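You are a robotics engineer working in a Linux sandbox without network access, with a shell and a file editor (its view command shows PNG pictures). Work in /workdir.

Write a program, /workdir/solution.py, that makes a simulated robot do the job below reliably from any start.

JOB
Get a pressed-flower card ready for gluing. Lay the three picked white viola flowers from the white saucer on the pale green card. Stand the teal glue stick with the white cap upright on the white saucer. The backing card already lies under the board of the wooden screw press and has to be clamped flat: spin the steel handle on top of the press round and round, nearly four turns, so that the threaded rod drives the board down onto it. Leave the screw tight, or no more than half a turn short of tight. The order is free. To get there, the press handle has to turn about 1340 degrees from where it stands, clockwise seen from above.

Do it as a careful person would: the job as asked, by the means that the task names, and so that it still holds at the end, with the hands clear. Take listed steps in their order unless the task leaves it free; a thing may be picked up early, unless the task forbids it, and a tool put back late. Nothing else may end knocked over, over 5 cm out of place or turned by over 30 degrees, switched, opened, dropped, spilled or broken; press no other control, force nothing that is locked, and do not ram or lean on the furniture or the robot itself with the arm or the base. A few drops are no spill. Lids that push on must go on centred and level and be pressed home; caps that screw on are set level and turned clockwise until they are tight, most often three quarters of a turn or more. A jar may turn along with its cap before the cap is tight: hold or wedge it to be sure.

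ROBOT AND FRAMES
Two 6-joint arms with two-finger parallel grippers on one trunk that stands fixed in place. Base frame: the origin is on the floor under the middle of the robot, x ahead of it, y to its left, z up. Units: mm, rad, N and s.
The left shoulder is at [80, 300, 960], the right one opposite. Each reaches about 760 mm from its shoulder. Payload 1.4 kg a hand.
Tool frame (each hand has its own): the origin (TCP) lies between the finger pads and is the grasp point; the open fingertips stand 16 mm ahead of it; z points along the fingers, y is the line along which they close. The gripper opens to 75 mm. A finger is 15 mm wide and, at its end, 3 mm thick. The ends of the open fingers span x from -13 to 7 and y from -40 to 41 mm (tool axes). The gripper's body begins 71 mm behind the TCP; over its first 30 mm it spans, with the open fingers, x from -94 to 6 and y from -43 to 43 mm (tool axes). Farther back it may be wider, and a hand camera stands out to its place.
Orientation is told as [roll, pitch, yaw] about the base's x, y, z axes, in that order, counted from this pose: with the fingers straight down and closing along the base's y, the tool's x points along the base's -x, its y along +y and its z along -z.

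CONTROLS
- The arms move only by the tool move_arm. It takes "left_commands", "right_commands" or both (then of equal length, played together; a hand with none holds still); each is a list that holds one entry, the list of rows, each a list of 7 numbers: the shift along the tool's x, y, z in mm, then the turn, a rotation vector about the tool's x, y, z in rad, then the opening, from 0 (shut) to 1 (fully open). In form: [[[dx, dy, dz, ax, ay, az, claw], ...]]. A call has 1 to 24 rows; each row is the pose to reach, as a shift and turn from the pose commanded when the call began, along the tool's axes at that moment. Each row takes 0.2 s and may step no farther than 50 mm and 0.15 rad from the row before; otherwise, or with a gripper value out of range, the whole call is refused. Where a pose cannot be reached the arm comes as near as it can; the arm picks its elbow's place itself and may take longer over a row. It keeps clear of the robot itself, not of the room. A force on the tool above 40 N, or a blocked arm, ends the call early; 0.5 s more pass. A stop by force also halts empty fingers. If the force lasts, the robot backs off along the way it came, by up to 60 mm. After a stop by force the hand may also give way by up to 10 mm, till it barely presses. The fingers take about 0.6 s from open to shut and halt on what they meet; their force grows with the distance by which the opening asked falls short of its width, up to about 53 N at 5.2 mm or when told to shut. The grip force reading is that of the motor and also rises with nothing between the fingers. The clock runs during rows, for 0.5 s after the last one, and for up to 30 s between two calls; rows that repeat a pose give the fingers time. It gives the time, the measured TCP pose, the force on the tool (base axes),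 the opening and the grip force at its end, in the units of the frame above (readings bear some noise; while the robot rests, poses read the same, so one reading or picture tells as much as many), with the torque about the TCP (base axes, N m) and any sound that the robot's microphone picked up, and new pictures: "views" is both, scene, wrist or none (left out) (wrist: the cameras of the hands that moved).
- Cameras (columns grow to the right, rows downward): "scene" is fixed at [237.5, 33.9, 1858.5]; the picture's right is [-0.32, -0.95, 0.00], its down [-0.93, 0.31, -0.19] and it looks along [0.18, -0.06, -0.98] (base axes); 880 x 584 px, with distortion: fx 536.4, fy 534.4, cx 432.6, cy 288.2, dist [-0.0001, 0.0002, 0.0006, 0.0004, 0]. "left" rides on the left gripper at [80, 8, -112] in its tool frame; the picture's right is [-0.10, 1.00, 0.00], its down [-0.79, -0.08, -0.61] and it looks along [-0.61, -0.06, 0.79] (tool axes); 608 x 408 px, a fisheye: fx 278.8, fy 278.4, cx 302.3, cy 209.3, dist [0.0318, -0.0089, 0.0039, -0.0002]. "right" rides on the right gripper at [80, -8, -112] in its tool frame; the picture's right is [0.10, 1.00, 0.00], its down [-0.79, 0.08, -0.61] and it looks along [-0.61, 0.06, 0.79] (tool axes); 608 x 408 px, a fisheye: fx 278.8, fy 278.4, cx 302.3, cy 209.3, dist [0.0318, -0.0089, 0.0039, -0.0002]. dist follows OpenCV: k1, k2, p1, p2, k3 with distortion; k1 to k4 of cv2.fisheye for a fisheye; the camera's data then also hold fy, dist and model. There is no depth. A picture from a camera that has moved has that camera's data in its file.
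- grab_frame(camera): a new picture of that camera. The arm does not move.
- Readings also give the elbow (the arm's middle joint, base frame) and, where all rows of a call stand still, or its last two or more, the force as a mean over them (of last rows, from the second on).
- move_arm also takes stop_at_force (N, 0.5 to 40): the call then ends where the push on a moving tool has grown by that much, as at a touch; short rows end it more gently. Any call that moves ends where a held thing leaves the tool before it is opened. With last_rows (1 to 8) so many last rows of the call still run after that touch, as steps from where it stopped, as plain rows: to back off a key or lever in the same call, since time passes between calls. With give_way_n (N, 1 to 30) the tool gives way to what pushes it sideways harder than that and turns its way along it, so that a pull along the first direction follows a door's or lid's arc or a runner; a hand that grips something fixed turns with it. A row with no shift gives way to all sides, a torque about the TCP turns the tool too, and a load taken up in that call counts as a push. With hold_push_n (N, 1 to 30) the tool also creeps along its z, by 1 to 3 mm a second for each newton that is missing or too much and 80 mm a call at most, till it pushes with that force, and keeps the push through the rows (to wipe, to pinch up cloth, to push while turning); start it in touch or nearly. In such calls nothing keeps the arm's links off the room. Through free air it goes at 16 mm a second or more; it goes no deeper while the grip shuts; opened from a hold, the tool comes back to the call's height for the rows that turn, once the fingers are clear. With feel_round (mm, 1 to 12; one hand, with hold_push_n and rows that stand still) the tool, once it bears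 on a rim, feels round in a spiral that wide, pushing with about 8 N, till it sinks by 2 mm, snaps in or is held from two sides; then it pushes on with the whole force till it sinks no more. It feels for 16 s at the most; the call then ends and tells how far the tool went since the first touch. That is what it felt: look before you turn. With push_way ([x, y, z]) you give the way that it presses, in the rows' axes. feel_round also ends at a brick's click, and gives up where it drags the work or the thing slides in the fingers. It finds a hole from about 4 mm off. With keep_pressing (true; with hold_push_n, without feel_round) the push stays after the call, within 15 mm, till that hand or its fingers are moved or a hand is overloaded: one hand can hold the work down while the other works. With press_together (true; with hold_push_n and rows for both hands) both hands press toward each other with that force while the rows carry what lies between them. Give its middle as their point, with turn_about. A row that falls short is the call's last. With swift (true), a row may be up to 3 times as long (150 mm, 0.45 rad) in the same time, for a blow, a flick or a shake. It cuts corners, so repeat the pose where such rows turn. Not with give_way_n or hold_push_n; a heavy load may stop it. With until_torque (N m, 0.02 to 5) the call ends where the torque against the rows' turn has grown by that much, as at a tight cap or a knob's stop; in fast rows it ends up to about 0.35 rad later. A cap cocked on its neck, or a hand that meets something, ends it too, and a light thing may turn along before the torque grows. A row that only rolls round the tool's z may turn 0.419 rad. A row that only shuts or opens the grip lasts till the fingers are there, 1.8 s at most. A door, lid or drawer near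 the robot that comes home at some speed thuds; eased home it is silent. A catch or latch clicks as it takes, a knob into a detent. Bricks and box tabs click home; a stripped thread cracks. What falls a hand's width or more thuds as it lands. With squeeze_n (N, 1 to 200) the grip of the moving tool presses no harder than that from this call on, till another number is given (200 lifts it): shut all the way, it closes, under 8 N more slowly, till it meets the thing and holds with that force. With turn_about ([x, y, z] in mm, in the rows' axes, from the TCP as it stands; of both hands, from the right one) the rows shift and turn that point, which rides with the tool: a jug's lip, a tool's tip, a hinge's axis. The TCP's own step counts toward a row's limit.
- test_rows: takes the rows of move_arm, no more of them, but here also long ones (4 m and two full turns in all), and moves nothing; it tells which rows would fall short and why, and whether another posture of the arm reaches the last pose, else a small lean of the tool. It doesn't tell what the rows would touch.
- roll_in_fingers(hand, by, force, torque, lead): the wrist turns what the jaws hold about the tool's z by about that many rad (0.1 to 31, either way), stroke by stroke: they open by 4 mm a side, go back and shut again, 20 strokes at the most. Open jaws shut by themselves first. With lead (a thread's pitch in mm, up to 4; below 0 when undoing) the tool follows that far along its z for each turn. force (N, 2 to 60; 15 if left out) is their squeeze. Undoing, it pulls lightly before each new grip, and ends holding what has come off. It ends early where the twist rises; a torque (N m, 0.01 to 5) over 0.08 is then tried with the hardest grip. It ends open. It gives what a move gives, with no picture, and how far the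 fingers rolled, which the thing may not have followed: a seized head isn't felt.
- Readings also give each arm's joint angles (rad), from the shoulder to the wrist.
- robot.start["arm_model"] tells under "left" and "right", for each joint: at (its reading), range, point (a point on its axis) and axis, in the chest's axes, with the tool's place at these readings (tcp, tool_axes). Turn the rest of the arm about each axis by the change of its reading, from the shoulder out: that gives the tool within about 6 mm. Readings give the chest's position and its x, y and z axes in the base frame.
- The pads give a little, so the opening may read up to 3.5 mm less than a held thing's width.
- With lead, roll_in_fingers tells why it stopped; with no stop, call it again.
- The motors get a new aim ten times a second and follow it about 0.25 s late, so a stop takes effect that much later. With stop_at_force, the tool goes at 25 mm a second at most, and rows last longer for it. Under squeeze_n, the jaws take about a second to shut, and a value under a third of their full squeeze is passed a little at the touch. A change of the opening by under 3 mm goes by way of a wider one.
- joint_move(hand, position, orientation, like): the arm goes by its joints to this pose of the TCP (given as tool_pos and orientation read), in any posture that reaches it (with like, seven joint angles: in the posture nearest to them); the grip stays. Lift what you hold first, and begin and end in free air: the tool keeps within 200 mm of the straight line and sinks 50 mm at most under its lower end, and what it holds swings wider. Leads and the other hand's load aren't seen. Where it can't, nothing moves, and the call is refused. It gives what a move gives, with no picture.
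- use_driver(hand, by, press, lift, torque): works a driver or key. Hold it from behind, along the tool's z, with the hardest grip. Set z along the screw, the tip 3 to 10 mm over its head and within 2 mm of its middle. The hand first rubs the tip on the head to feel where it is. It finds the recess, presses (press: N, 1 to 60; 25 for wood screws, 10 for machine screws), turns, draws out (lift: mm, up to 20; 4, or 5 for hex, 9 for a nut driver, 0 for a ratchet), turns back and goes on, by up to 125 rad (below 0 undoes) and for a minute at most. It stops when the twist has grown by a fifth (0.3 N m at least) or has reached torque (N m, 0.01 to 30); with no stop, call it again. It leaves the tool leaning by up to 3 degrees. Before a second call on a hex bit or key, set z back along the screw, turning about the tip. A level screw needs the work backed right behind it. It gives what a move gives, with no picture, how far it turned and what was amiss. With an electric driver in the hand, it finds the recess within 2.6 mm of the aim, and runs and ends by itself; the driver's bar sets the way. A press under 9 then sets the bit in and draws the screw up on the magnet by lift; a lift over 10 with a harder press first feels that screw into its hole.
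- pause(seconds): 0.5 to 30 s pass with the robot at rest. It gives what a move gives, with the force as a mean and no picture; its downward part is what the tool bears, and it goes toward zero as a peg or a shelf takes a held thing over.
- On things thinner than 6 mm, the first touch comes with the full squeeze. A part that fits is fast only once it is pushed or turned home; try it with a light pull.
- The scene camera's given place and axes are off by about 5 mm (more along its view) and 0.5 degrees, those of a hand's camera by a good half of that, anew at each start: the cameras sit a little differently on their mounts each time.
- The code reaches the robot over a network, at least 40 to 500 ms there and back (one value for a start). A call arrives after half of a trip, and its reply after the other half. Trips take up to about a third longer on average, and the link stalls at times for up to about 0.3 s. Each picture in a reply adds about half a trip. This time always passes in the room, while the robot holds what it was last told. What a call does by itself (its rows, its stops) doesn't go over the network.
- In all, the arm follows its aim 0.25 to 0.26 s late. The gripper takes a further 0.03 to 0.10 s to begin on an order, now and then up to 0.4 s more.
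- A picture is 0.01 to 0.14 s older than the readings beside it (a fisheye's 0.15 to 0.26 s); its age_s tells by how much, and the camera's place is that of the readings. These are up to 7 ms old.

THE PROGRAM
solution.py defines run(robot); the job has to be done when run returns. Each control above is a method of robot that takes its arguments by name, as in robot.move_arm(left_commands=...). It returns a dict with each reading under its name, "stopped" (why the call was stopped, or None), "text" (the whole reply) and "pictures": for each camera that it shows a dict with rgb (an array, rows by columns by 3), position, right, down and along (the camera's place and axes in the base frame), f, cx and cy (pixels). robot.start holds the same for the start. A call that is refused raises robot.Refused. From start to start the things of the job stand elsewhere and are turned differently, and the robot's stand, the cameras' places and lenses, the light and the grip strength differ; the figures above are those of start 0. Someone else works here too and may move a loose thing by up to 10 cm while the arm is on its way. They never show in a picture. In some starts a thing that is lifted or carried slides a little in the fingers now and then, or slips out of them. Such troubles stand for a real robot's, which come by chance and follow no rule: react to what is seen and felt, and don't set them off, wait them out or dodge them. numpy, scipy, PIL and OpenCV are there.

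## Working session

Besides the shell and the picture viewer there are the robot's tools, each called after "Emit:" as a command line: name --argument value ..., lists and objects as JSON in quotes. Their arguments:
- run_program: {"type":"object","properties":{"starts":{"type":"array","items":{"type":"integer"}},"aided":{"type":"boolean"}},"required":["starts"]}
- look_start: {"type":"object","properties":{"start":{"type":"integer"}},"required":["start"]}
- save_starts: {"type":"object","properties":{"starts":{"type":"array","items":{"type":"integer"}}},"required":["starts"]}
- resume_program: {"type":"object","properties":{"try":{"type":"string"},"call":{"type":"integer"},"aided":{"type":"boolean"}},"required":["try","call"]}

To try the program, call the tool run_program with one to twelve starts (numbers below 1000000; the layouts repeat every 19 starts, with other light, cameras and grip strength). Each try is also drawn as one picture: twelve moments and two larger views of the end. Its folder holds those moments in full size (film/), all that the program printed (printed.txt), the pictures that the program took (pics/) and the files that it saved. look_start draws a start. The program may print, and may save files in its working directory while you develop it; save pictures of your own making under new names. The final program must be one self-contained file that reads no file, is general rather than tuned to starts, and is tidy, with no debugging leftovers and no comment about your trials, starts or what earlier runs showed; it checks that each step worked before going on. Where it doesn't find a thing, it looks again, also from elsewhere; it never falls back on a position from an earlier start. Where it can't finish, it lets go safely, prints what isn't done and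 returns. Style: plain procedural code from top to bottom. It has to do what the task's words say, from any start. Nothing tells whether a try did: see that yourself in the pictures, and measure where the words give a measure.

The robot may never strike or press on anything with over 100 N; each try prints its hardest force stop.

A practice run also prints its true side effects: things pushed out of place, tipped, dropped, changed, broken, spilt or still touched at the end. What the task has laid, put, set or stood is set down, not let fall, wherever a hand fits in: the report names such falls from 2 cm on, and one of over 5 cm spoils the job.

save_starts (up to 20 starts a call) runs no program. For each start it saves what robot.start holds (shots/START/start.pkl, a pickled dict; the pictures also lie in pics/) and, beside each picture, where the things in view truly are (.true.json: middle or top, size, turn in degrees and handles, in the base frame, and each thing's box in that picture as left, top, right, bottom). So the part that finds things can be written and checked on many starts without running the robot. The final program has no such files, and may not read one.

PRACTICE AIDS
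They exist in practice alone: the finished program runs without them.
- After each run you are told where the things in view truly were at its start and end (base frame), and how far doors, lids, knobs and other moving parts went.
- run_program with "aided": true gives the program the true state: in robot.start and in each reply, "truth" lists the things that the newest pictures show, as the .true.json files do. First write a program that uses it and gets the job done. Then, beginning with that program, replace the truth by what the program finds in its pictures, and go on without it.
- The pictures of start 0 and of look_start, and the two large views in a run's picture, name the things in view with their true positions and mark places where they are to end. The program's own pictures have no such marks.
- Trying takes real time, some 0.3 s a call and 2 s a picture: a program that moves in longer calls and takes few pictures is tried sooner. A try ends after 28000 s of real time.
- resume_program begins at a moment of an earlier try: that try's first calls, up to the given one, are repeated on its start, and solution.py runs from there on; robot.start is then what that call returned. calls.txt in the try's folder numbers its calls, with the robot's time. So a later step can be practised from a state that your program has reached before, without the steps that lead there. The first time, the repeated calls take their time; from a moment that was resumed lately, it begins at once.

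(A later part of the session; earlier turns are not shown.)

```bash
cd /workdir/runs/008_start1; grep -v 'pencil\|press handle\|PIC\|true green\|true glue\|true picked' trace.txt | cut -c1-200 | sed -n '1,150p'
```

```text
   2.1       true saucer [424.0, 184.0, 770.0] 135.0 0 
   2.1 find_saucer {'pose': [426.3, 184.8], 'error': [1.724, 0.0, -0.0], 'share': 1.0, 'extent': 1.0} 
   2.1 find_card {'pose': [514.817, -11.238, 0.891], 'error': [1.115, -0.0, -0.0], 'share': 0.9, 'extent': 0.9} 
   2.1 find_press {'pose': [694.3, -109.422, 2.359], 'error': [0.798, -0.0, -0.0], 'share': 0.55, 'extent': 0.45} 
   3.9     send r cmd [ 397.3 -300.4  974.8] off [-0.2 -0.1 -4.4] tips [ 395.9 -300.5  954.4] F [-1.6 -0.2 -1.7] w 75.1
   4.8     send r cmd [ 397.3 -300.4  970.3] off [ 0.7  0.3 -1.5] tips [ 396.9 -300.1  952.8] F [ 5.1 -0.7  1.7] w 75.1
   6.7     send l cmd [403.9 191.8 900.9] off [ 0.1  1.4 -0.1] tips [406.  192.6 884.9] F [ 6.6 -1.   0.1] w 75.1
   6.7       true saucer [424.0, 184.0, 770.0] 135.0 0 
   6.7 mount_error [1.03, -1.107, 1.018] 
   6.7 find_saucer {'pose': [425.1, 181.7], 'error': [-3.175, -0.007, -0.016], 'share': 1.0, 'extent': 1.0} 
   6.7 find_stick {'foot': [370.4, 48.5, 760.5], 'axis': [0.0, 0.0, 1.0], 'match': 0.95} 
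   6.7 find_flowers [[411.4, 202.1, 770.0], [414.8, 159.9, 770.0], [452.9, 192.0, 770.0]] 
   9.3     send l cmd [481.3  11.7 903.8] off [1.2 1.7 3.6] tips [485.7  11.3 888.7] F [-6.8  5.2 -1. ] w 75.1
   9.3       true saucer [424.0, 184.0, 770.0] 135.0 0 
   9.3       true mount board card [512.0, -14.0, 761.0] -129.0 0 
   9.3       true press platen [693.0, -113.0, 831.0] None  30.0
   9.3       true mount board card [700.0, -106.0, 783.0] 135.0 0 
   9.3       true mount board card [742.0, 219.0, 783.0] 142.0 0 
   9.3       true beech pounding board [742.0, 219.0, 771.0] 139.0 0 
   9.3       true art brush [891.0, 113.0, 765.0] -133.0 0 
   9.3 find_card {'pose': [511.889, -18.137, 0.807], 'error': [2.556, 0.001, 0.017], 'share': 1.0, 'extent': 1.0} 
   9.3 find_stick None 
   9.3 find_flowers [] 
  12.1     send l cmd [402.8 188.9 904.1] off [-0.1 -1.1 -3.2] tips [404.6 187.2 881.8] F [ 4.1 -2.2  1.3] w 75.1
  12.1       true saucer [424.0, 184.0, 770.0] 135.0 0 
  12.1       true mount board card [512.0, -14.0, 761.0] -129.0 0 
  12.1 find_saucer {'pose': [426.5, 183.3], 'error': [-3.45, -0.004, -0.018], 'share': 1.0, 'extent': 1.0} 
  12.1 find_stick {'foot': [372.2, 50.8, 760.5], 'axis': [0.0, 0.0, 1.0], 'match': 0.94} 
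  12.1 find_flowers [[412.6, 203.6, 770.0], [416.2, 161.2, 770.0], [454.4, 193.9, 770.0]] 
  12.1 plan_flower {'worth': 12.47, 'flower': [412.6, 203.6, 770.0], 'local': [-36.0, -16.0], 'take': 'h-55 l0.45', 'lay': 'h-19 l0.45'} tips [404.7 187.2 881.6] w 75.1
  12.1 plan_flower {'worth': 12.97, 'flower': [416.2, 161.2, 770.0], 'local': [-36.0, -16.0], 'take': 'h-101 l0.45', 'lay': 'h-19 l0.45'} tips [404.7 187.2 881.6] w 75.1
  12.1 plan_flower {'worth': 13.24, 'flower': [454.4, 193.9, 770.0], 'local': [-36.0, -16.0], 'take': 'h25 l0.45', 'lay': 'h-19 l0.45'} tips [404.7 187.2 881.6] w 75.1
  16.0     send l cmd [402.8 188.9 904.1] off [-0.3 -1.4 -3.2] tips [404.5 186.9 881.6] F [ 3.2 -0.2  0. ] w 47.9
  18.7     send l cmd [448.9 191.3 818.3] off [1.2 0.1 5.2] tips [455.7 193.8 805.2] F [1.6 0.1 2.4] w 46.6
  18.7       true saucer [424.0, 184.0, 770.0] 135.0 0 
  18.7       true mount board card [512.0, -14.0, 761.0] -129.0 0 
  18.7 find_saucer {'pose': [422.7, 183.6], 'error': [-1.536, -0.038, -0.024], 'share': 1.0, 'extent': 0.75} 
  18.7 find_stick None 
  18.7 find_flowers [[412.4, 161.5, 770.0], [408.3, 204.0, 770.0], [450.2, 194.4, 770.0]] 
  20.1     send l cmd [444.7 191.9 800. ] off [0.4 0.1 4.9] tips [450.7 194.4 788.5] F [0.1 0.8 1.7] w 46.6
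  21.1     send l cmd [444.2 191.9 789.9] off [ 1.1 -0.5  5. ] tips [450.9 193.8 778.6] F [1.2 1.7 3.4] w 46.6
  21.9     send l cmd [444.2 191.9 787.7] off [ 1.8 -0.3  4.9] tips [451.7 194.  776.3] F [1.  0.7 1.1] w 46.6
  22.9     send l cmd [444.2 191.9 785.5] off [ 1.8 -0.5  4.7] tips [451.6 193.8 773.9] F [0.3 0.  1.8] w 46.6
  23.8     send l cmd [444.2 191.9 783.3] off [ 2.1 -0.5  5.1] tips [451.9 193.8 772.1] F [-0.6  0.3  1.1] w 46.6
  24.6     send l cmd [444.2 191.9 781.1] off [ 2.4 -0.7  5.2] tips [452.3 193.6 770. ] F [0.5 0.  1.8] w 46.6
  25.6     send l cmd [444.2 191.9 778.9] off [ 1.8 -0.3  5.5] tips [451.6 194.  768.1] F [-0.1  0.3  2. ] w 46.6
  26.4     send l cmd [444.2 191.9 776.7] off [ 1.8 -0.4  7.6] tips [451.7 193.9 768. ] F [-0.4  1.   3.6] w 46.6
  27.4     send l cmd [444.2 191.9 774.5] off [ 1.9 -0.5  9.6] tips [451.8 193.8 767.8] F [-1.3  0.2  5.1] w 46.6
  28.2     send l cmd [444.2 191.9 776.9] off [ 1.9 -0.3  7.3] tips [451.8 194.  767.9] F [-1.4  1.2  3.4] w 46.6
  28.2 touch_down True tips [451.8 194.  767.9] w 46.6 goal [450.2 194.4 769.6]
  30.9     send l cmd [444.2 191.9 776.9] off [ 2.5 -0.4  6.1] tips [452.4 194.  766.7] F [-1.   0.6  3.7] w 28.6
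  30.9 take_flower True tips [452.4 194.  766.7] w 28.6
  32.9     send l cmd [444.2 191.9 833.2] off [-3.2  1.5 -7.4] tips [446.2 196.  809.3] F [-0.8  0.5 -1.6] w 28.6
  33.8     send l cmd [449.4 190.2 838. ] off [-2.2  1.4 -4.4] tips [452.5 194.2 817.2] F [-4.3  2.9 -0.9] w 28.6
  37.9     send l cmd [492.8 -53.2 833.4] off [1.8 1.9 5.5] tips [500.4 -53.3 822.6] F [ 4.4 -3.4  1. ] w 28.6
  37.9 carry True tips [500.4 -53.3 822.6] w 28.6
  37.9       true saucer [424.0, 184.0, 770.0] 135.0 0 
  37.9       true mount board card [512.0, -14.0, 761.0] -129.0 0 
  37.9       true press platen [693.0, -113.0, 831.0] None  30.0
  37.9       true mount board card [700.0, -106.0, 783.0] 135.0 0 
  37.9       true mount board card [742.0, 219.0, 783.0] 142.0 0 
  37.9       true beech pounding board [742.0, 219.0, 771.0] 139.0 0 
  37.9       true art brush [891.0, 113.0, 765.0] -133.0 0 
  37.9 find_card {'pose': [515.223, -18.143, 0.812], 'error': [-0.996, 0.019, 0.022], 'share': 1.0, 'extent': 0.99} 
  37.9 find_stick None 
  37.9 find_flowers [] 
  39.8     send l cmd [496.4 -53.3 793.1] off [ 2.4 -0.7  9.3] tips [504.7 -56.  786.1] F [ 5.4 -4.1  2.4] w 28.6
  40.9     send l cmd [494.1 -52.7 779.1] off [ 2.4 -0.1  7.8] tips [502.4 -54.8 770.6] F [0.1 1.  1.4] w 28.6
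  41.8     send l cmd [494.1 -52.7 776.9] off [ 2.2 -0.2  7.1] tips [502.2 -54.9 767.7] F [ 1.5 -1.9  1.8] w 28.6
  42.7     send l cmd [494.1 -52.7 774.7] off [ 1.9 -0.1  7.9] tips [501.9 -54.8 766.3] F [ 0.1 -0.8  1.9] w 28.6
  43.6     send l cmd [494.1 -52.7 772.5] off [ 2.6 -0.4  9.3] tips [502.6 -55.1 765.5] F [0.  0.2 1.8] w 28.6
  44.5     send l cmd [494.1 -52.7 770.3] off [ 2.7 -0.9 11. ] tips [502.7 -55.7 765. ] F [-1.   0.8  1.9] w 28.6
  45.4     send l cmd [494.1 -52.7 768.1] off [ 3.7 -1.4 12.7] tips [503.8 -56.2 764.5] F [ 1.9 -2.3  3.5] w 28.6
  46.3     send l cmd [494.1 -52.7 765.9] off [ 3.7 -1.5 14.7] tips [503.8 -56.3 764.3] F [-1.8  1.5  3.2] w 28.6
  47.2     send l cmd [494.1 -52.7 763.7] off [ 4.4 -2.6 16.9] tips [504.5 -57.4 764.4] F [-0.8  0.4  4.5] w 28.6
  48.1     send l cmd [494.1 -52.7 766.1] off [ 4.4 -2.7 14.7] tips [504.5 -57.5 764.6] F [-5.3  4.1  3.5] w 28.6
  48.1 touch_down True tips [504.5 -57.5 764.6] w 28.6 goal [502.1 -55.3 762.7]
  48.1 lay_flower None tips [504.5 -57.5 764.6] w 28.6
  49.4     send l cmd [494.1 -52.7 766.1] off [ 5.8 -3.6 14.5] tips [506.  -58.5 764.4] F [ 3.1 -3.5  4. ] w 43.5
  50.9     send l cmd [494.1 -52.7 791.1] off [ 0.4  0.8 -8.9] tips [500.3 -53.9 765.8] F [ 1.8 -1.7 -2.9] w 43.5
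  52.7 TEXT ["left hand out of reach, approached as far as the arm can: row 5 (row 5: the arm can't take that pose from this posture; short by 5.0 mm and 0.0 rad)"]
  52.7     send l cmd [494.1 -52.7 916.2] off [  0.2   2.6 -23.5] tips [500.1 -52.1 876.4] F [ 3.4 -3.5  0.1] w 43.5
  54.2     send l cmd [467.8  15.  901.7] off [ -3.8   1.4 -31.8] tips [468.3  13.5 853.2] F [ 3.2 -3.2 -2. ] w 43.5
  55.7     send l cmd [467.8  15.  901.7] off [ -4.    1.9 -31.9] tips [468.   14.  853.1] F [-1.4 -0.1 -1.4] w 74.5
  55.7       true saucer [424.0, 184.0, 770.0] 135.0 0 
  55.7       true mount board card [511.0, -12.0, 761.0] -130.0 0 
  55.7       true press platen [693.0, -113.0, 831.0] None  30.0
  55.7       true mount board card [700.0, -106.0, 783.0] 135.0 0 
  55.7       true mount board card [742.0, 219.0, 783.0] 142.0 0 
  55.7       true beech pounding board [742.0, 219.0, 771.0] 139.0 0 
  55.7       true art brush [891.0, 113.0, 765.0] -133.0 0 
  55.7 find_card {'pose': [511.045, -15.618, 0.809], 'error': [-0.135, 0.028, 0.031], 'share': 1.0, 'extent': 0.97} 
  55.7 find_stick None 
  55.7 find_flowers [[506.2, -61.5, 764.5]] 
  57.2     send l cmd [467.8  15.  939.6] off [ -2.7   1.7 -35.5] tips [469.3  13.8 887.3] F [-1.  -0.2 -1.8] w 74.5
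  59.6     send l cmd [400.4 190.7 902.4] off [ -1.2  -1.5 -29.8] tips [401.2 188.5 855.2] F [ 2.4 -2.4 -0.6] w 74.5
  59.6       true saucer [424.0, 184.0, 770.0] 135.0 0 
  59.6       true mount board card [511.0, -12.0, 761.0] -130.0 0 
  59.6 find_saucer {'pose': [425.4, 183.2], 'error': [-3.074, -0.006, -0.014], 'share': 1.0, 'extent': 0.95} 
  59.6 find_stick {'foot': [370.9, 49.1, 760.5], 'axis': [0.0, 0.0, 1.0], 'match': 0.95} 
  59.6 find_flowers [[411.6, 203.5, 770.0], [415.3, 161.1, 770.0]] 
  59.6 plan_flower {'worth': 12.27, 'flower': [411.6, 203.5, 770.0], 'local': [36.0, -16.0], 'take': 'h-55 l0.60', 'lay': 'h-32 l0.60'} tips [401.1 189.  853.6] w 74.5
  59.6 plan_flower {'worth': 12.6, 'flower': [415.3, 161.1, 770.0], 'local': [36.0, -16.0], 'take': 'h-101 l0.60', 'lay': 'h-32 l0.60'} tips [401.1 189.  853.6] w 74.5
  62.9     send l cmd [400.4 190.7 902.4] off [ -1.2  -1.3 -29.8] tips [401.  189.2 853.6] F [ 3.  -1.6 -0.3] w 46.6
  64.0     send l cmd [400.4 190.7 939.8] off [ -2.5  -0.6 -32.8] tips [399.7 189.9 888. ] F [ 2.2 -2.7  0. ] w 46.6
  67.9     send l cmd [416.9 169.1 816.8] off [  1.9  -0.  -21.7] tips [417.3 161.1 778.2] F [-0.6 -0.5  2.6] w 46.6
  67.9       true saucer [424.0, 184.0, 770.0] 135.0 0 
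  67.9       true mount board card [511.0, -12.0, 761.0] -130.0 0 
  67.9       true mount board card [742.0, 219.0, 783.0] 142.0 0 
  67.9       true beech pounding board [742.0, 219.0, 771.0] 139.0 0 
  67.9 find_saucer {'pose': [427.7, 180.4], 'error': [-1.601, 0.028, 0.025], 'share': 0.93, 'extent': 0.7} 
  67.9 find_stick {'foot': [376.4, 44.4, 760.5], 'axis': [0.0, 0.0, 1.0], 'match': 0.83} 
  67.9 find_flowers [[413.4, 200.6, 770.0], [418.3, 158.5, 770.0]] 
  69.4     send l cmd [419.9 166.5 799.4] off [  1.8   0.4 -16.7] tips [420.1 158.8 767.4] F [ 1.3 -0.1  4.2] w 46.6
  70.3     send l cmd [418.3 166.3 807.6] off [  2.6  -0.3 -24.5] tips [419.4 157.9 767.8] F [3.8 0.3 0.6] w 46.6
  71.2     send l cmd [417.4 166.8 815.5] off [  0.7   0.3 -29.7] tips [416.5 159.  770.5] F [ 4.2 -0.3 -2.9] w 46.6
  72.1     send l cmd [419.  166.3 821. ] off [ -3.9   1.4 -32.1] tips [413.3 159.6 773.6] F [-0.6 -0.2 -1.2] w 46.6
  73.0     send l cmd [423.2 165.4 824. ] off [ -2.3   0.7 -30.7] tips [419.2 158.  778. ] F [-0.1  0.2 -1.3] w 46.6
  73.9     send l cmd [423.2 165.4 821.8] off [ -2.3   1.  -28.5] tips [419.2 158.3 778. ] F [-1.9 -0.2 -0.8] w 46.6
  74.8     send l cmd [423.2 165.4 819.6] off [ -1.9   1.  -26.3] tips [419.7 158.3 778. ] F [-1.3  0.2  0.4] w 46.6
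  75.7     send l cmd [423.2 165.4 817.4] off [ -1.    1.1 -24.4] tips [420.6 158.4 777.7] F [-1.7 -0.8  1.2] w 46.6
  76.6     send l cmd [423.2 165.4 815.2] off [  0.3   0.3 -22.3] tips [422.  157.6 777.6] F [-0.8 -0.2  2.3] w 46.6
  77.5     send l cmd [423.2 165.4 822. ] off [ -1.3   0.6 -28.7] tips [420.3 157.9 778. ] F [ 0.3  0.9 -1.5] w 46.6
  77.5 touch_down True tips [420.3 157.9 778. ] w 46.6 goal [418.3 158.5 770. ]
  81.4     send l cmd [423.2 165.4 822. ] off [ -2.1   1.4 -28.1] tips [419.4 158.7 778.6] F [-0.7  0.4 -0.8] w 0.0
  81.4 take_flower False tips [419.4 158.7 778.6] w 0.0
  83.1     send l cmd [423.2 165.4 822. ] off [ -2.1   1.2 -28.1] tips [419.4 158.5 778.6] F [ 0.9  0.2 -0.2] w 42.8
  84.6     send l cmd [423.2 165.4 847. ] off [ -4.3   1.1 -32.8] tips [417.1 158.4 798.9] F [ 0.6  0.6 -2.9] w 42.8
  86.1     send l cmd [423.2 165.4 939.1] off [ -3.1   1.6 -32.6] tips [418.4 158.9 891.2] F [-0.5 -0.2 -2.3] w 42.8
  89.0     send l cmd [477.7   7.7 902.2] off [ -0.1   2.  -21.4] tips [480.9   7.4 863.7] F [-6.2  4.6 -1.2] w 42.8
  90.5     send l cmd [477.7   7.7 902.2] off [  0.1   1.8 -20.7] tips [481.1   7.2 864.4] F [-6.1  3.6 -1. ] w 75.1
  90.5       true saucer [424.0, 184.0, 770.0] 135.0 0 
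  90.5       true mount board card [511.0, -12.0, 761.0] -130.0 0 
  90.5       true press platen [693.0, -113.0, 831.0] None  30.0
  90.5       true mount board card [700.0, -106.0, 783.0] 135.0 0 
  90.5       true mount board card [742.0, 219.0, 783.0] 142.0 0 
  90.5       true beech pounding board [742.0, 219.0, 771.0] 139.0 0 
  90.5       true art brush [891.0, 113.0, 765.0] -133.0 0 
  90.5 find_card {'pose': [510.512, -16.098, 0.803], 'error': [0.211, -0.033, -0.018], 'share': 1.0, 'extent': 1.0} 
  90.5 find_stick None 
  90.5 find_flowers [[495.5, -50.2, 764.5]] 
  92.0     send l cmd [477.7   7.7 928.8] off [ -0.4   2.2 -25.8] tips [480.5   7.6 885.9] F [-9.3  7.5 -3.4] w 75.1
  94.3     send l cmd [405.4 187.7 902.5] off [ -1.4   0.5 -29. ] tips [406.  187.6 856. ] F [ 4.2 -1.7  0.4] w 75.1
  94.3       true saucer [424.0, 184.0, 770.0] 135.0 0 
  94.3       true mount board card [511.0, -12.0, 761.0] -130.0 0 
  94.3 find_saucer {'pose': [425.6, 183.2], 'error': [-2.898, -0.006, -0.011], 'share': 1.0, 'extent': 0.97} 
  94.3 find_stick {'foot': [371.3, 49.6, 760.5], 'axis': [0.0, 0.0, 1.0], 'match': 0.94} 
  94.3 find_flowers [[411.7, 203.6, 770.0], [415.4, 161.1, 770.0]] 
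  94.3 plan_flower {'worth': 12.28, 'flower': [411.7, 203.6, 770.0], 'local': [36.0, -16.0], 'take': 'h-55 l0.60', 'lay': 'h-32 l0.60'} tips [406.5 187.1 854.8] w 75.1
  94.3 plan_flower {'worth': 12.57, 'flower': [415.4, 161.1, 770.0], 'local': [36.0, -16.0], 'take': 'h-111 l0.60', 'lay': 'h-32 l0.60'} tips [406.5 187.1 854.8] w 75.1
```

View /workdir/runs/008_start1/film.png

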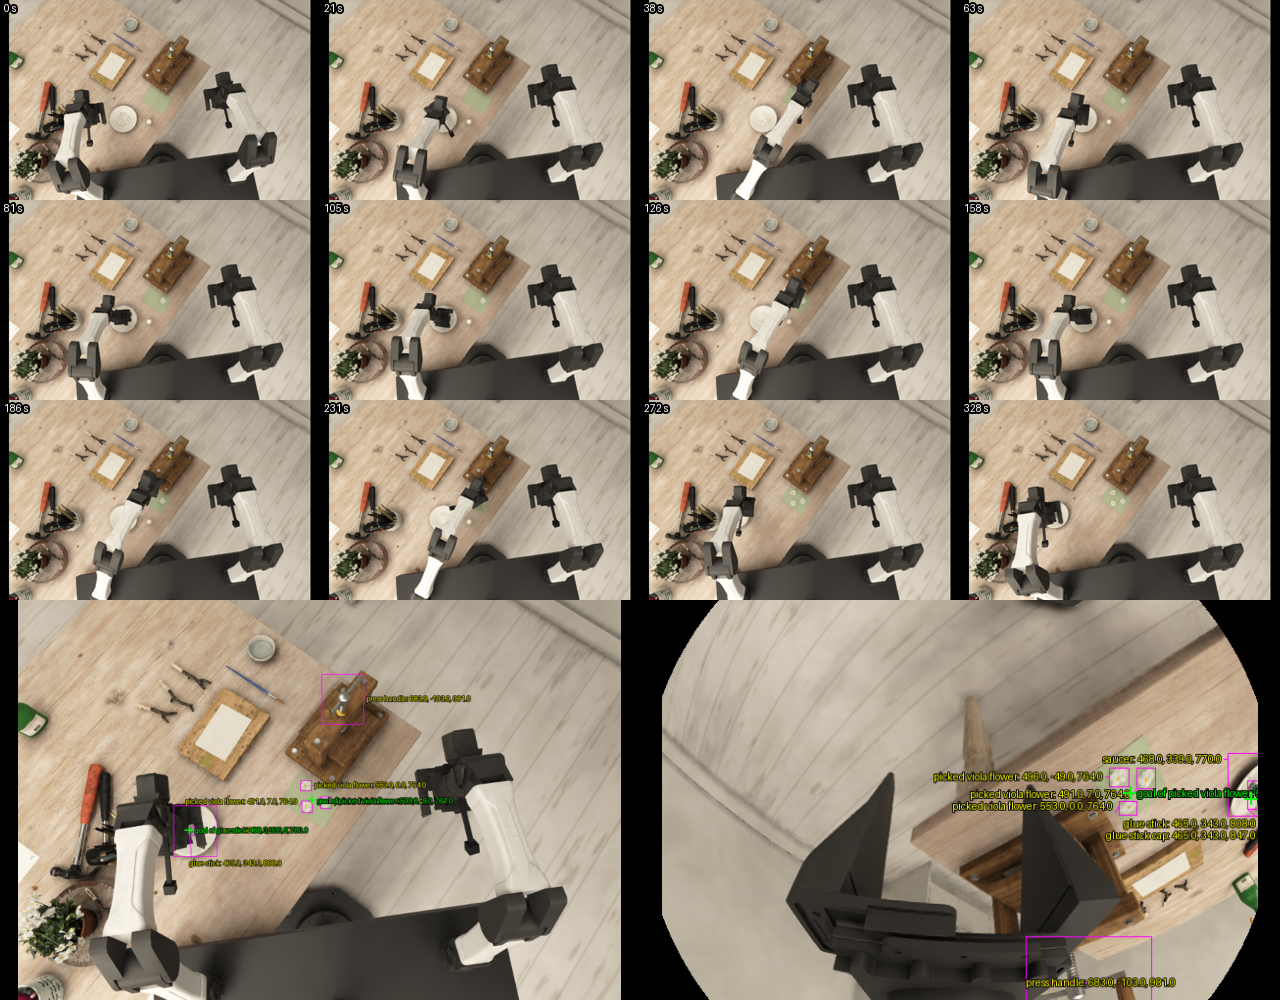

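```bash
cd /workdir/dev && cat build.sh && cat p0_head.py p1_see.py
```

```text
#!/bin/bash
cd /workdir/dev
cat p0_head.py p1_see.py p2_move.py p3_table.py p4_press.py p5_run.py > clean.py
if [ "$1" = clean ]; then cp clean.py ../solution.py; else cat clean.py p9_debug.py $1 > ../solution.py; fi
python3 -m pyflakes clean.py 2>/dev/null; wc -l ../solution.py
"""Get a pressed-flower card ready for gluing.

The left hand lays the three violas on the green card and stands the glue stick on the saucer.
The right hand turns the press handle, half a turn a stroke. Lengths are in mm, angles in rad.
"""
import re

import cv2
import numpy as np
from scipy import ndimage
from scipy.optimize import least_squares
from scipy.spatial.transform import Rotation

# Sizes of the things. Heights count from the table top.
TABLE = 760.0
SAUCER_RADIUS, SAUCER_RIM, SAUCER_WELL, SAUCER_FLOOR = 74.5, 19.0, 33.0, 6.0
CARD_HALF, CARD_TOP = np.array([74.0, 52.5]), 1.0
FLOWER_RADIUS, FLOWER_EYE = 15.5, 4.0
STICK_RADIUS, STICK_LENGTH, STICK_LABEL = 12.0, 95.0, (14.0, 56.0)
PRESS_BOXES = np.array([[[-139, -89, 0], [139, 89, 20]],
                        [[-124, -26, 150], [124, 26, 178]],
                        [[93, -24, 20], [114, 24, 150]],
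                        [[-114, -24, 20], [-93, 24, 150]]], float)
BAR_HALF, BAR_START, KNOB_ARM, KNOB_SPAN = 76.0, 250.0, 68.0, (5.0, 46.0)
THREAD_LEAD = 10.0
TURN_ASKED = np.radians(1340)

# The spread of a camera's error in height and tilt: fixed, on a hand, and on a hand once measured.
SCENE_DOUBT, HAND_DOUBT, SMALL_DOUBT = (1.0, 0.001), (5.0, 0.07), (1.5, 0.015)

UP = np.array([0.0, 0.0, 1.0])
FINGERS_DOWN = np.diag([-1.0, 1.0, -1.0])
TIPS = np.array([1.0, 0.0, 16.0])
TRAVEL_HEIGHT, FLOWER_OPENING, STICK_OPENING, STICK_GRIP = 125.0, 47.0, 62.0, 44.0
STROKE_RADIUS, STROKE_END, STROKE_RUN_UP = 58.0, np.radians(150), np.radians(45)


# ---------------------------------------------------------------- geometry

def norm(v):
    return np.linalg.norm(v, axis=-1)


def unit(v):
    return v / (norm(v)[..., None] + 1e-12)


def wrap(angle):
    return (angle + np.pi) % (2 * np.pi) - np.pi


def turn(vector):
    return Rotation.from_rotvec(vector).as_matrix()


def turn_of(axes):
    return Rotation.from_matrix(axes).as_rotvec()


def level(angle):
    """Horizontal unit vectors at these angles."""
    return np.stack([np.cos(angle), np.sin(angle), np.zeros_like(angle)], -1)


def bearing(v):
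    return np.arctan2(v[..., 1], v[..., 0])


def at_height(xy, height):
    return np.array([xy[0], xy[1], TABLE + height])


def aim(heading, lean):
    """Tool axes with the fingers leaning from straight down toward a heading, closing level."""
    return turn(heading * UP) @ turn([0, -lean, 0]) @ FINGERS_DOWN



def between(start, end, share):
    """A pose on the way from one pose to another. The heading never swings round by the robot's side."""
    swing = (wrap(bearing(end[1][:, 1]) - np.pi / 2) - wrap(bearing(start[1][:, 1]) - np.pi / 2)) * UP
    rest = turn_of((turn(swing) @ start[1]).T @ end[1])
    return start[0] + share * (end[0] - start[0]), turn(share * swing) @ start[1] @ turn(share * rest)

# ---------------------------------------------------------------- cameras

def camera_of(picture):
    """A picture's camera model and its colours, taken relative to the picture's usual tone."""
    u, _, vt = np.linalg.svd(np.array([picture["right"], picture["down"], picture["along"]], float).T)
    tone = np.log(cv2.GaussianBlur(picture["rgb"].astype(np.float32), (0, 0), 0.7) + 12)
    some = tone[::4, ::4].reshape(-1, 3)
    some = some[some[:, 1] > np.percentile(some[:, 1], 55)]
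    r, g, b = np.moveaxis(tone - np.median(some, 0).astype(np.float32), 2, 0)
    black = (np.maximum(r, g) < -0.75) & (np.abs(r - b) < 0.22)
    position = np.array(picture["position"], float)
    return dict(position=position, axes=u @ vt, pivot=position,
                focus=np.array([picture["f"], picture.get("fy", picture["f"])]),
                centre=np.array([picture["cx"], picture["cy"]]),
                dist=np.array(picture.get("dist", np.zeros(5)), float),
                fisheye=picture.get("model") == "fisheye",
                red=r, white=b, warm=r - b, teal=np.minimum(g, b) - r, yellow=np.minimum(r, g) - b,
                green=np.clip(np.minimum(1.5 * (g - r) + 0.04, g - 0.5 * (r + b)), 0.02, 0.16), black=black,
                clear=1.0 - cv2.dilate(black.astype(np.float32), np.ones((3, 3))))


def corrected(cam, error):
    """The camera once its carrier is raised by error[0] and tilted by error[1:] about the pivot."""
    tilt = turn([error[1], error[2], 0.0])
    pivot = cam["pivot"] + error[0] * UP
    return dict(cam, pivot=pivot, axes=tilt @ cam["axes"],
                position=pivot + tilt @ (cam["position"] - cam["pivot"]))


def lens(cam, t2):
    k = cam["dist"]
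    if cam["fisheye"]:
        return 1 + t2 * (k[0] + t2 * (k[1] + t2 * (k[2] + t2 * k[3])))
    return 1 + t2 * (k[0] + t2 * (k[1] + t2 * k[4]))


def project(cam, points):
    q = (points - cam["position"]) @ cam["axes"]
    r = norm(q[..., :2]) + 1e-9
    t = np.arctan2(r, q[..., 2]) if cam["fisheye"] else r / np.maximum(q[..., 2], 1.0)
    t = np.minimum(t, 1.6)
    return q[..., :2] * (t * lens(cam, t * t) / r)[..., None] * cam["focus"] + cam["centre"]


def rays(cam, pixels):
    q = (pixels - cam["centre"]) / cam["focus"]
    t = d = norm(q)
    for _ in range(6):
        t = d / lens(cam, t * t)
    t = (t if cam["fisheye"] else np.arctan(t))[..., None]
    return np.concatenate([unit(q) * np.sin(t), np.cos(t)], -1) @ cam["axes"].T


def on_level(cam, pixels, height):
    """Where the pixels' rays meet the level at this height over the table."""
    way = rays(cam, pixels)
    return cam["position"] + way * ((TABLE + height - cam["position"][2]) / np.minimum(way[..., 2], -1e-3))[..., None]


def sample(image, pixels):
    return ndimage.map_coordinates(image, [pixels[..., 1], pixels[..., 0]], order=1, cval=0.0)


def plan_view(cam, colour, around, reach, height, step):
    """A colour map laid out on a level grid: the grid's points, the values and where they are seen."""
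    line = np.arange(-reach, reach + step, step)
    grid = at_height(around, height) + np.stack([*np.meshgrid(line, line), np.zeros((len(line),) * 2)], -1)
    pixels = project(cam, grid)
    return grid, sample(cam[colour], pixels).astype(np.float32), sample(cam["clear"], pixels) > 0.9


def silhouette(cam, bodies, shrink=1):
    """A mask of the picture that convex bodies, given by points, cover."""
    mask = np.zeros([n // shrink for n in cam["white"].shape], np.uint8)
    for points in bodies:
        hull = cv2.convexHull((project(cam, points) * 16 / shrink).astype(np.int32))
        cv2.fillConvexPoly(mask, hull, 1, cv2.LINE_8, 4)
    return mask > 0


def fit_outline(cam, colour, outline, pose, widths, contrast, doubt, error=(0.0, 0.0, 0.0)):
    """Fit a thing's pose and the camera's error to the edges where a colour falls off outward.

    outline(pose) gives points on the thing's edges, points a little farther along these edges
    and points a little outside. doubt is the spread of the camera's error: height and tilt.
    """
    count = len(pose)
    x = np.r_[pose, error]
    prior = np.array([doubt[0], doubt[1], doubt[1]])
    for width in widths:
        view = corrected(cam, x[count:])
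        here, ahead, outside = (project(view, p) for p in outline(x[:count]))
        across = unit(ahead - here)[:, ::-1] * [1, -1]
        across *= np.sign(np.sum(across * (outside - here), 1))[:, None]
        steps = np.arange(-width - 1.5, width + 1.51, 0.25)
        probes = here[:, None] + across[:, None] * steps[:, None]
        values, clear = sample(cam[colour], probes), sample(cam["clear"], probes) > 0.9
        fall = (values[:, :-10] - values[:, 10:]) * (clear[:, :-10] & clear[:, 10:])
        steps = steps[5:-5]
        best = np.argmax(fall * (1 - 0.4 * (steps / width) ** 2), 1)
        peak = fall[np.arange(len(best)), best]
        weight = np.clip(fall - 0.6 * peak[:, None], 0, None) * (np.abs(steps - steps[best][:, None]) < 2)
        edge = here + across * (np.sum(weight * steps, 1) / (weight.sum(1) + 1e-9))[:, None]
        seen = clear.all(1) & (norm(outside - here) > 0)
        found = seen & (peak > contrast)
        if found.sum() < 15:
            return None

        def misfit(y, found=found, edge=edge, across=across, scale=max(0.5, width / 4)):
            model = project(corrected(cam, y[count:]), outline(y[:count])[0])
            return np.r_[np.arctan(np.sum((model - edge) * across, 1)[found] / scale), y[count:] / prior]

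        result = least_squares(misfit, x, x_scale="jac", max_nfev=15)
        x = result.x
    good = np.sum(np.abs(result.fun[:-3]) < 1.1)
    return dict(pose=x[:count], error=x[count:], share=good / seen.sum(), extent=good / len(seen))


# ---------------------------------------------------------------- finding the things

def saucer_outline(pose):
    angles = np.linspace(0, 2 * np.pi, 120, endpoint=False)
    middle = at_height(pose, SAUCER_RIM)
    return (middle + SAUCER_RADIUS * level(angles), middle + SAUCER_RADIUS * level(angles + 0.01),
            middle + (SAUCER_RADIUS + 2) * level(angles))


def find_saucer(cam, around, reach, doubt):
    """The saucer is a round of the right size that is whiter than what surrounds it."""
    step = 3.0
    grid, white, seen = plan_view(cam, "white", around, reach + 100, SAUCER_RIM, step)
    white = np.where(seen, cv2.GaussianBlur(white, (0, 0), 0.7), np.nan)
    rim, size = int(100 / step), len(white)

    def shifted(offset):
        column, row = rim + np.round(offset[:2] / step).astype(int)
        return white[row:row + size - 2 * rim, column:column + size - 2 * rim]

    scores = []
    for radius in SAUCER_RADIUS * np.array([0.88, 0.94, 1.0, 1.06, 1.12] if doubt[1] > 0.04 else [1.0]):
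        scores.append(sum(np.nan_to_num(np.clip(shifted((radius - 7) * way) - shifted((radius + 6) * way), -0.2, 0.12))
                          for way in level(np.linspace(0, 2 * np.pi, 40, endpoint=False))))
    score = np.max(scores, 0)
    for _ in range(3):
        row, column = np.unravel_index(np.argmax(cv2.GaussianBlur(score, (0, 0), 1)), score.shape)
        fit = fit_outline(cam, "white", saucer_outline, grid[row + rim, column + rim, :2],
                          (14, 7, 3, 2) if cam["fisheye"] else (5, 3, 2), 0.04, doubt)
        if fit and fit["share"] > 0.7 and fit["extent"] > 0.35:
            return fit
        cv2.circle(score, (int(column), int(row)), 10, -9.0, -1)
    return None


def card_point(pose, local):
    return at_height(pose, CARD_TOP) + local[..., :1] * level(pose[2]) + local[..., 1:] * level(pose[2] + np.pi / 2)


def card_outline(pose):
    line = np.linspace(-0.92, 0.92, 24)
    sides = [(side * np.eye(2)[axis], np.eye(2)[1 - axis]) for axis in (0, 1) for side in (-1, 1)]
    edge = np.concatenate([(out + line[:, None] * along) * CARD_HALF for out, along in sides])
    out, along = np.repeat(np.array(sides), len(line), 0).transpose(1, 0, 2)
    return card_point(pose, edge), card_point(pose, edge + along), card_point(pose, edge + 2 * out)


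def find_card(cam, around, reach, doubt):
    """The card is a pale green oblong of the right size."""
    step = 3.0
    grid, green, seen = plan_view(cam, "green", around, reach + 100, CARD_TOP, step)
    pale = sample(cam["white"], project(cam, grid)) > -0.75
    vote = (np.clip((green - 0.055) / 0.03, -0.6, 1) * (seen & pale)).astype(np.float32)
    line = np.arange(-32, 33) * step
    offsets = np.stack([*np.meshgrid(line, line), np.zeros((len(line),) * 2)], -1)
    best = (0.0, None)
    for yaw in np.radians(np.arange(0, 180, 5)):
        excess = np.maximum(np.abs(offsets @ level(yaw)) - CARD_HALF[0],
                            np.abs(offsets @ level(yaw + np.pi / 2)) - CARD_HALF[1])
        score = cv2.filter2D(vote, -1, ((excess < 0) - 1.0 * (np.abs(excess - 6) < 6)).astype(np.float32),
                             borderType=cv2.BORDER_CONSTANT)
        spot = np.unravel_index(np.argmax(score), score.shape)
        if score[spot] > best[0]:
            best = (score[spot], np.r_[grid[spot][:2], yaw])
    if best[0] * step ** 2 < 1.2 * np.prod(CARD_HALF):
        return None
    fit = fit_outline(cam, "green", card_outline, best[1], (14, 7, 3, 2.5) if cam["fisheye"] else (5, 3, 2.5), 0.03, doubt)
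    return fit if fit and fit["share"] > 0.45 and fit["extent"] > 0.3 else None


def press_point(pose, local):
    return at_height(pose, 0.0) + local @ turn(pose[2] * UP).T


def box_edges(box, spacing=12.0):
    """Points along a box's edges, each with the edge's direction and the normals of its two faces."""
    found = []
    for axis in range(3):
        first, second = (axis + 1) % 3, (axis + 2) % 3
        for side1, side2 in ((0, 0), (0, 1), (1, 0), (1, 1)):
            for t in np.arange(box[0, axis] + spacing / 2, box[1, axis], spacing):
                point = np.zeros(3)
                point[[axis, first, second]] = t, box[side1, first], box[side2, second]
                found.append([point, np.eye(3)[axis], (2 * side1 - 1) * np.eye(3)[first], (2 * side2 - 1) * np.eye(3)[second]])
    return np.array(found)


def press_outline(cam, pose):
    """The outline function for those edges of the press that stand free as this camera sees it."""
    eye = (cam["position"] - at_height(pose, 0.0)) @ turn(pose[2] * UP)
    point, along, face1, face2 = np.concatenate([box_edges(box) for box in PRESS_BOXES]).transpose(1, 0, 2)
    free = np.sum((eye - point) * face1, 1) * np.sum((eye - point) * face2, 1) < 0
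    outside = point + 3 * (face1 + face2)
    board_room = np.array([[[-85, -75, 21], [85, 75, 80]]], float)
    for low, high in np.concatenate([PRESS_BOXES, board_room]):
        cuts = np.sort(np.array([low - eye, high - eye])[:, None] / (outside - eye + 1e-9), 0)
        free &= cuts[0].max(1) > cuts[1].min(1)
    return lambda p: [press_point(p, q[free]) for q in (point, point + along, outside)]


def with_brown(cam):
    return dict(cam, brown=np.minimum(cam["warm"], 0.25 - cam["white"] * 0.4))


def press_cover(cam):
    """A function that tells how well the press at some pose, seen with some error, covers the dark brown."""
    vote = (np.clip((with_brown(cam)["brown"] - 0.33) / 0.1, -0.8, 1.0) * cam["clear"])[::2, ::2]
    corners = [np.array(np.meshgrid(*box.T)).reshape(3, -1).T for box in PRESS_BOXES]

    def cover(pose, error=(0.0, 0.0, 0.0)):
        mask = silhouette(corrected(cam, error), [press_point(pose, c) for c in corners], 2)
        return vote[:mask.shape[0], :mask.shape[1]][mask].sum()

    return cover


def fit_press(cam, pose, doubt, error=(0.0, 0.0, 0.0)):
    cam = with_brown(cam)
    fit = dict(pose=pose, error=error)
    for widths in ((8, 5), (3, 2)):
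        outline = press_outline(corrected(cam, fit["error"]), fit["pose"])
        fit = fit_outline(cam, "brown", outline, fit["pose"], widths, 0.08, doubt, fit["error"])
        if not fit:
            return None
    return fit if fit["share"] > 0.5 else None


def find_press(cam, doubt):
    """The press is the largest dark brown thing; its shape gives its place and turn."""
    brown = cv2.morphologyEx(((cam["warm"] > 0.3) & (cam["white"] < -0.8)).astype(np.uint8), cv2.MORPH_OPEN, np.ones((3, 3)))
    count, _, stats, middles = cv2.connectedComponentsWithStats(brown)
    cover, tried = press_cover(cam), []
    for blob in 1 + np.argsort(-stats[1:count, cv2.CC_STAT_AREA])[:2]:
        spot = on_level(cam, middles[blob], 70.0)
        pose = max((np.r_[spot[:2], yaw] for yaw in np.radians(np.arange(0, 180, 10))), key=cover)
        tried.append(climb(cover, pose, np.array([24.0, 24.0, 0.16]), 4))
    return fit_press(cam, max(tried, key=cover), doubt) if tried else None


def refind_press(cam, pose, doubt):
    """Find the press from close by, where it is roughly known and the camera's tilt is not."""
    cover = press_cover(cam)
    x = climb(lambda x: cover(x[:3], np.r_[0, x[3:]]), np.r_[pose, 0, 0], np.array([12.0, 12.0, 0.05, 0.04, 0.04]), 3)
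    return fit_press(cam, x[:3], doubt, np.r_[0, x[3:]])


def climb(score, x, steps, halvings):
    """Pattern search for the highest score."""
    best = score(x)
    for _ in range(halvings):
        for _ in range(12):
            value, y = max(((score(x + d), x + d) for d in np.r_[np.diag(steps), -np.diag(steps)]), key=lambda t: t[0])
            if value <= best:
                break
            best, x = value, y
        steps = steps / 2
    return x


def find_knob(cam, press, bar_height):
    """The bearing of the handle's wooden knob from the screw, or None."""
    angles = np.radians(np.arange(0, 360, 1.0))
    feet = at_height(press, bar_height) + KNOB_ARM * level(angles)
    side = level(bearing(feet - cam["position"]) + np.pi / 2)
    brown = with_brown(cam)["brown"]

    def tone(spots):
        points = np.array([feet + s * side + z * UP for s, z in spots])
        pixels = project(cam, points)
        clear = sample(cam["clear"], pixels)
        return np.sum(np.clip(sample(brown, pixels), 0, 0.45) * clear, 0) / (clear.sum(0) + 1.0)

    low, high = KNOB_SPAN
    inside = tone([(s, z) for s in np.linspace(-8, 8, 5) for z in np.linspace(low + 6, high - 3, 8)])
    around = tone([(s, z) for s in (-14, 14) for z in np.linspace(low + 4, high, 6)]
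                  + [(s, z) for s in (-5, 0, 5) for z in (low - 5, low - 8, high + 6, high + 9)])
    score = ndimage.gaussian_filter1d(inside - around, 2, mode="wrap")
    return angles[np.argmax(score)] if score.max() > 0.15 else None


def find_flowers(cam, height_at):
    """A flower is a small bright yellow eye amid white petals. height_at tells what it lies on."""
    yellow = cam["yellow"]
    peaks = (yellow == cv2.dilate(yellow, np.ones((7, 7)))) & (yellow > 0.15)
    ring = level(np.linspace(0, 2 * np.pi, 16, endpoint=False))
    found = []
    for row, column in np.argwhere(peaks & (cam["red"] > -0.75)):
        pixel = np.array([column, row], float)
        eye = on_level(cam, pixel, FLOWER_EYE + 3)
        if norm(eye - cam["position"]) > (420 if cam["fisheye"] else 2000):
            continue
        height = height_at(eye) + FLOWER_EYE
        eye = on_level(cam, pixel, height)
        petals = project(cam, eye + np.concatenate([7 * ring, 10 * ring]))
        petals = petals[sample(cam["clear"], petals) > 0.9]
        if len(petals) < 16:
            continue
        tint, red = sample(yellow, petals), np.median(sample(cam["red"], petals))
        rise = yellow[row, column] - np.median(tint)
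        if (np.percentile(tint, 70) > 0.05 or np.percentile(sample(cam["warm"], petals), 60) > 0.07 or red < -0.8
                or rise < (0.35 if cam["fisheye"] else 0.12) or cam["red"][row, column] < red - 0.22):
            continue
        near = project(cam, eye + np.concatenate([r * ring for r in (0.7, 1.5, 2.3, 3.1)]))
        weight = np.clip(sample(yellow, near) - np.median(tint) - 0.4 * rise, 1e-6, None) * np.repeat([1, 2, 3, 4], 16)
        eye = on_level(cam, weight @ near / weight.sum(), height)
        if all(norm(eye - other) > 12 for other in found):
            found.append(eye)
    return found


def label_match(cam, patch, foot, axis):
    """How well the label of a stick with this foot and axis fits a teal patch, from 0 to 1."""
    side = unit(np.cross(axis, cam["position"] - foot))
    angles = np.linspace(0, np.pi, 11)[:, None]
    arc = (STICK_RADIUS - 1) * (np.cos(angles) * side + np.sin(angles) * np.cross(side, axis))
    model = silhouette(cam, [np.concatenate([foot + along * axis + arc for along in np.linspace(*STICK_LABEL, 3)])])
    model &= patch | ~cam["black"]
    return np.count_nonzero(model & patch) / np.count_nonzero(model | patch)


def teal_patches(cam):
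    """The outlines of the largest teal things, filled in over the lettering."""
    core = cv2.dilate((cam["teal"] > 0.35).astype(np.uint8), np.ones((7, 7)))
    count, numbers, stats, _ = cv2.connectedComponentsWithStats(core)
    patches = []
    for number in 1 + np.argsort(-stats[1:count, cv2.CC_STAT_AREA])[:2]:
        teal = cv2.morphologyEx(((numbers == number) & (cam["teal"] > 0.18) & ~cam["black"]).astype(np.uint8), cv2.MORPH_OPEN, np.ones((3, 3)))
        if teal.sum() > 120:
            patches.append((cv2.fillConvexPoly(teal, cv2.convexHull(cv2.findNonZero(teal)), 1) > 0) & ~cam["black"])
    return patches


def find_stick(cam, height_at, last_axis):
    """The glue stick's foot and axis, standing or lying, from the shape of its teal label."""
    middle = np.mean(STICK_LABEL)

    def standing(x):
        return at_height(x, height_at(x)), UP

    def lying(x):
        return at_height(x, height_at(x) + STICK_RADIUS) - middle * level(x[2]), level(x[2])

    for patch in teal_patches(cam):
        pixel = np.argwhere(patch).mean(0)[::-1]
        spot = on_level(cam, pixel, middle)
        if norm(spot - cam["position"]) > 450:
            continue
        x = climb(lambda x: label_match(cam, patch, *standing(x)), spot[:2], np.array([8.0, 8.0]), 5)
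        poses = [standing(x)]
        spot = on_level(cam, pixel, STICK_RADIUS + 3)
        x = max((np.r_[spot[:2], yaw] for yaw in np.arange(12) * np.pi / 12), key=lambda x: label_match(cam, patch, *lying(x)))
        x = climb(lambda x: label_match(cam, patch, *lying(x)), x, np.array([6.0, 6.0, 0.12]), 4)
        poses.append(max((lying(x), lying(x + [0, 0, np.pi])), key=lambda pose: cap_whiteness(cam, *pose)))
        foot, axis = max(poses, key=lambda pose: label_match(cam, patch, *pose) + 0.07 * abs(pose[1] @ last_axis))
        match = label_match(cam, patch, foot, axis)
        if match > 0.65:
            return dict(foot=foot, axis=axis, match=match)
    return None


def cap_whiteness(cam, foot, axis):
    points = foot + np.linspace(STICK_LABEL[1] + 8, STICK_LENGTH - 3, 9)[:, None] * axis + 0.8 * STICK_RADIUS * UP
    pixels = project(cam, points)
    return np.median(sample(cam["white"], pixels))


def mount_error(cam, place, axes):
    """How far the hand's camera sits off its stated place, in the tool's axes, from the open fingertips in its picture."""
    tips = place + np.array([[4.5, -39.5, 14.7], [4.5, 39.5, 14.7]]) @ axes.T
    _, numbers = cv2.connectedComponents(cv2.morphologyEx(cam["black"].astype(np.uint8), cv2.MORPH_OPEN, np.ones((2, 2))))
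    fingers = numbers == 1 + np.argmax(np.bincount(numbers[300:, 200:400].ravel(), minlength=2)[1:])
    seen = []
    for column, row in np.round(project(cam, tips)).astype(int) - 20:
        rows, columns = np.nonzero(fingers[row:row + 45, column:column + 40])
        if len(rows) == 0 or rows.min() == 0:
            return np.zeros(3)
        seen.append([column + columns[rows <= rows.min() + 2].mean(), row + rows.min()])
    fit = least_squares(lambda off: np.r_[(project(cam, tips - axes @ off) - seen).ravel(), off / 3], np.zeros(3))
    return fit.x if fit.cost < 6 else np.zeros(3)
```

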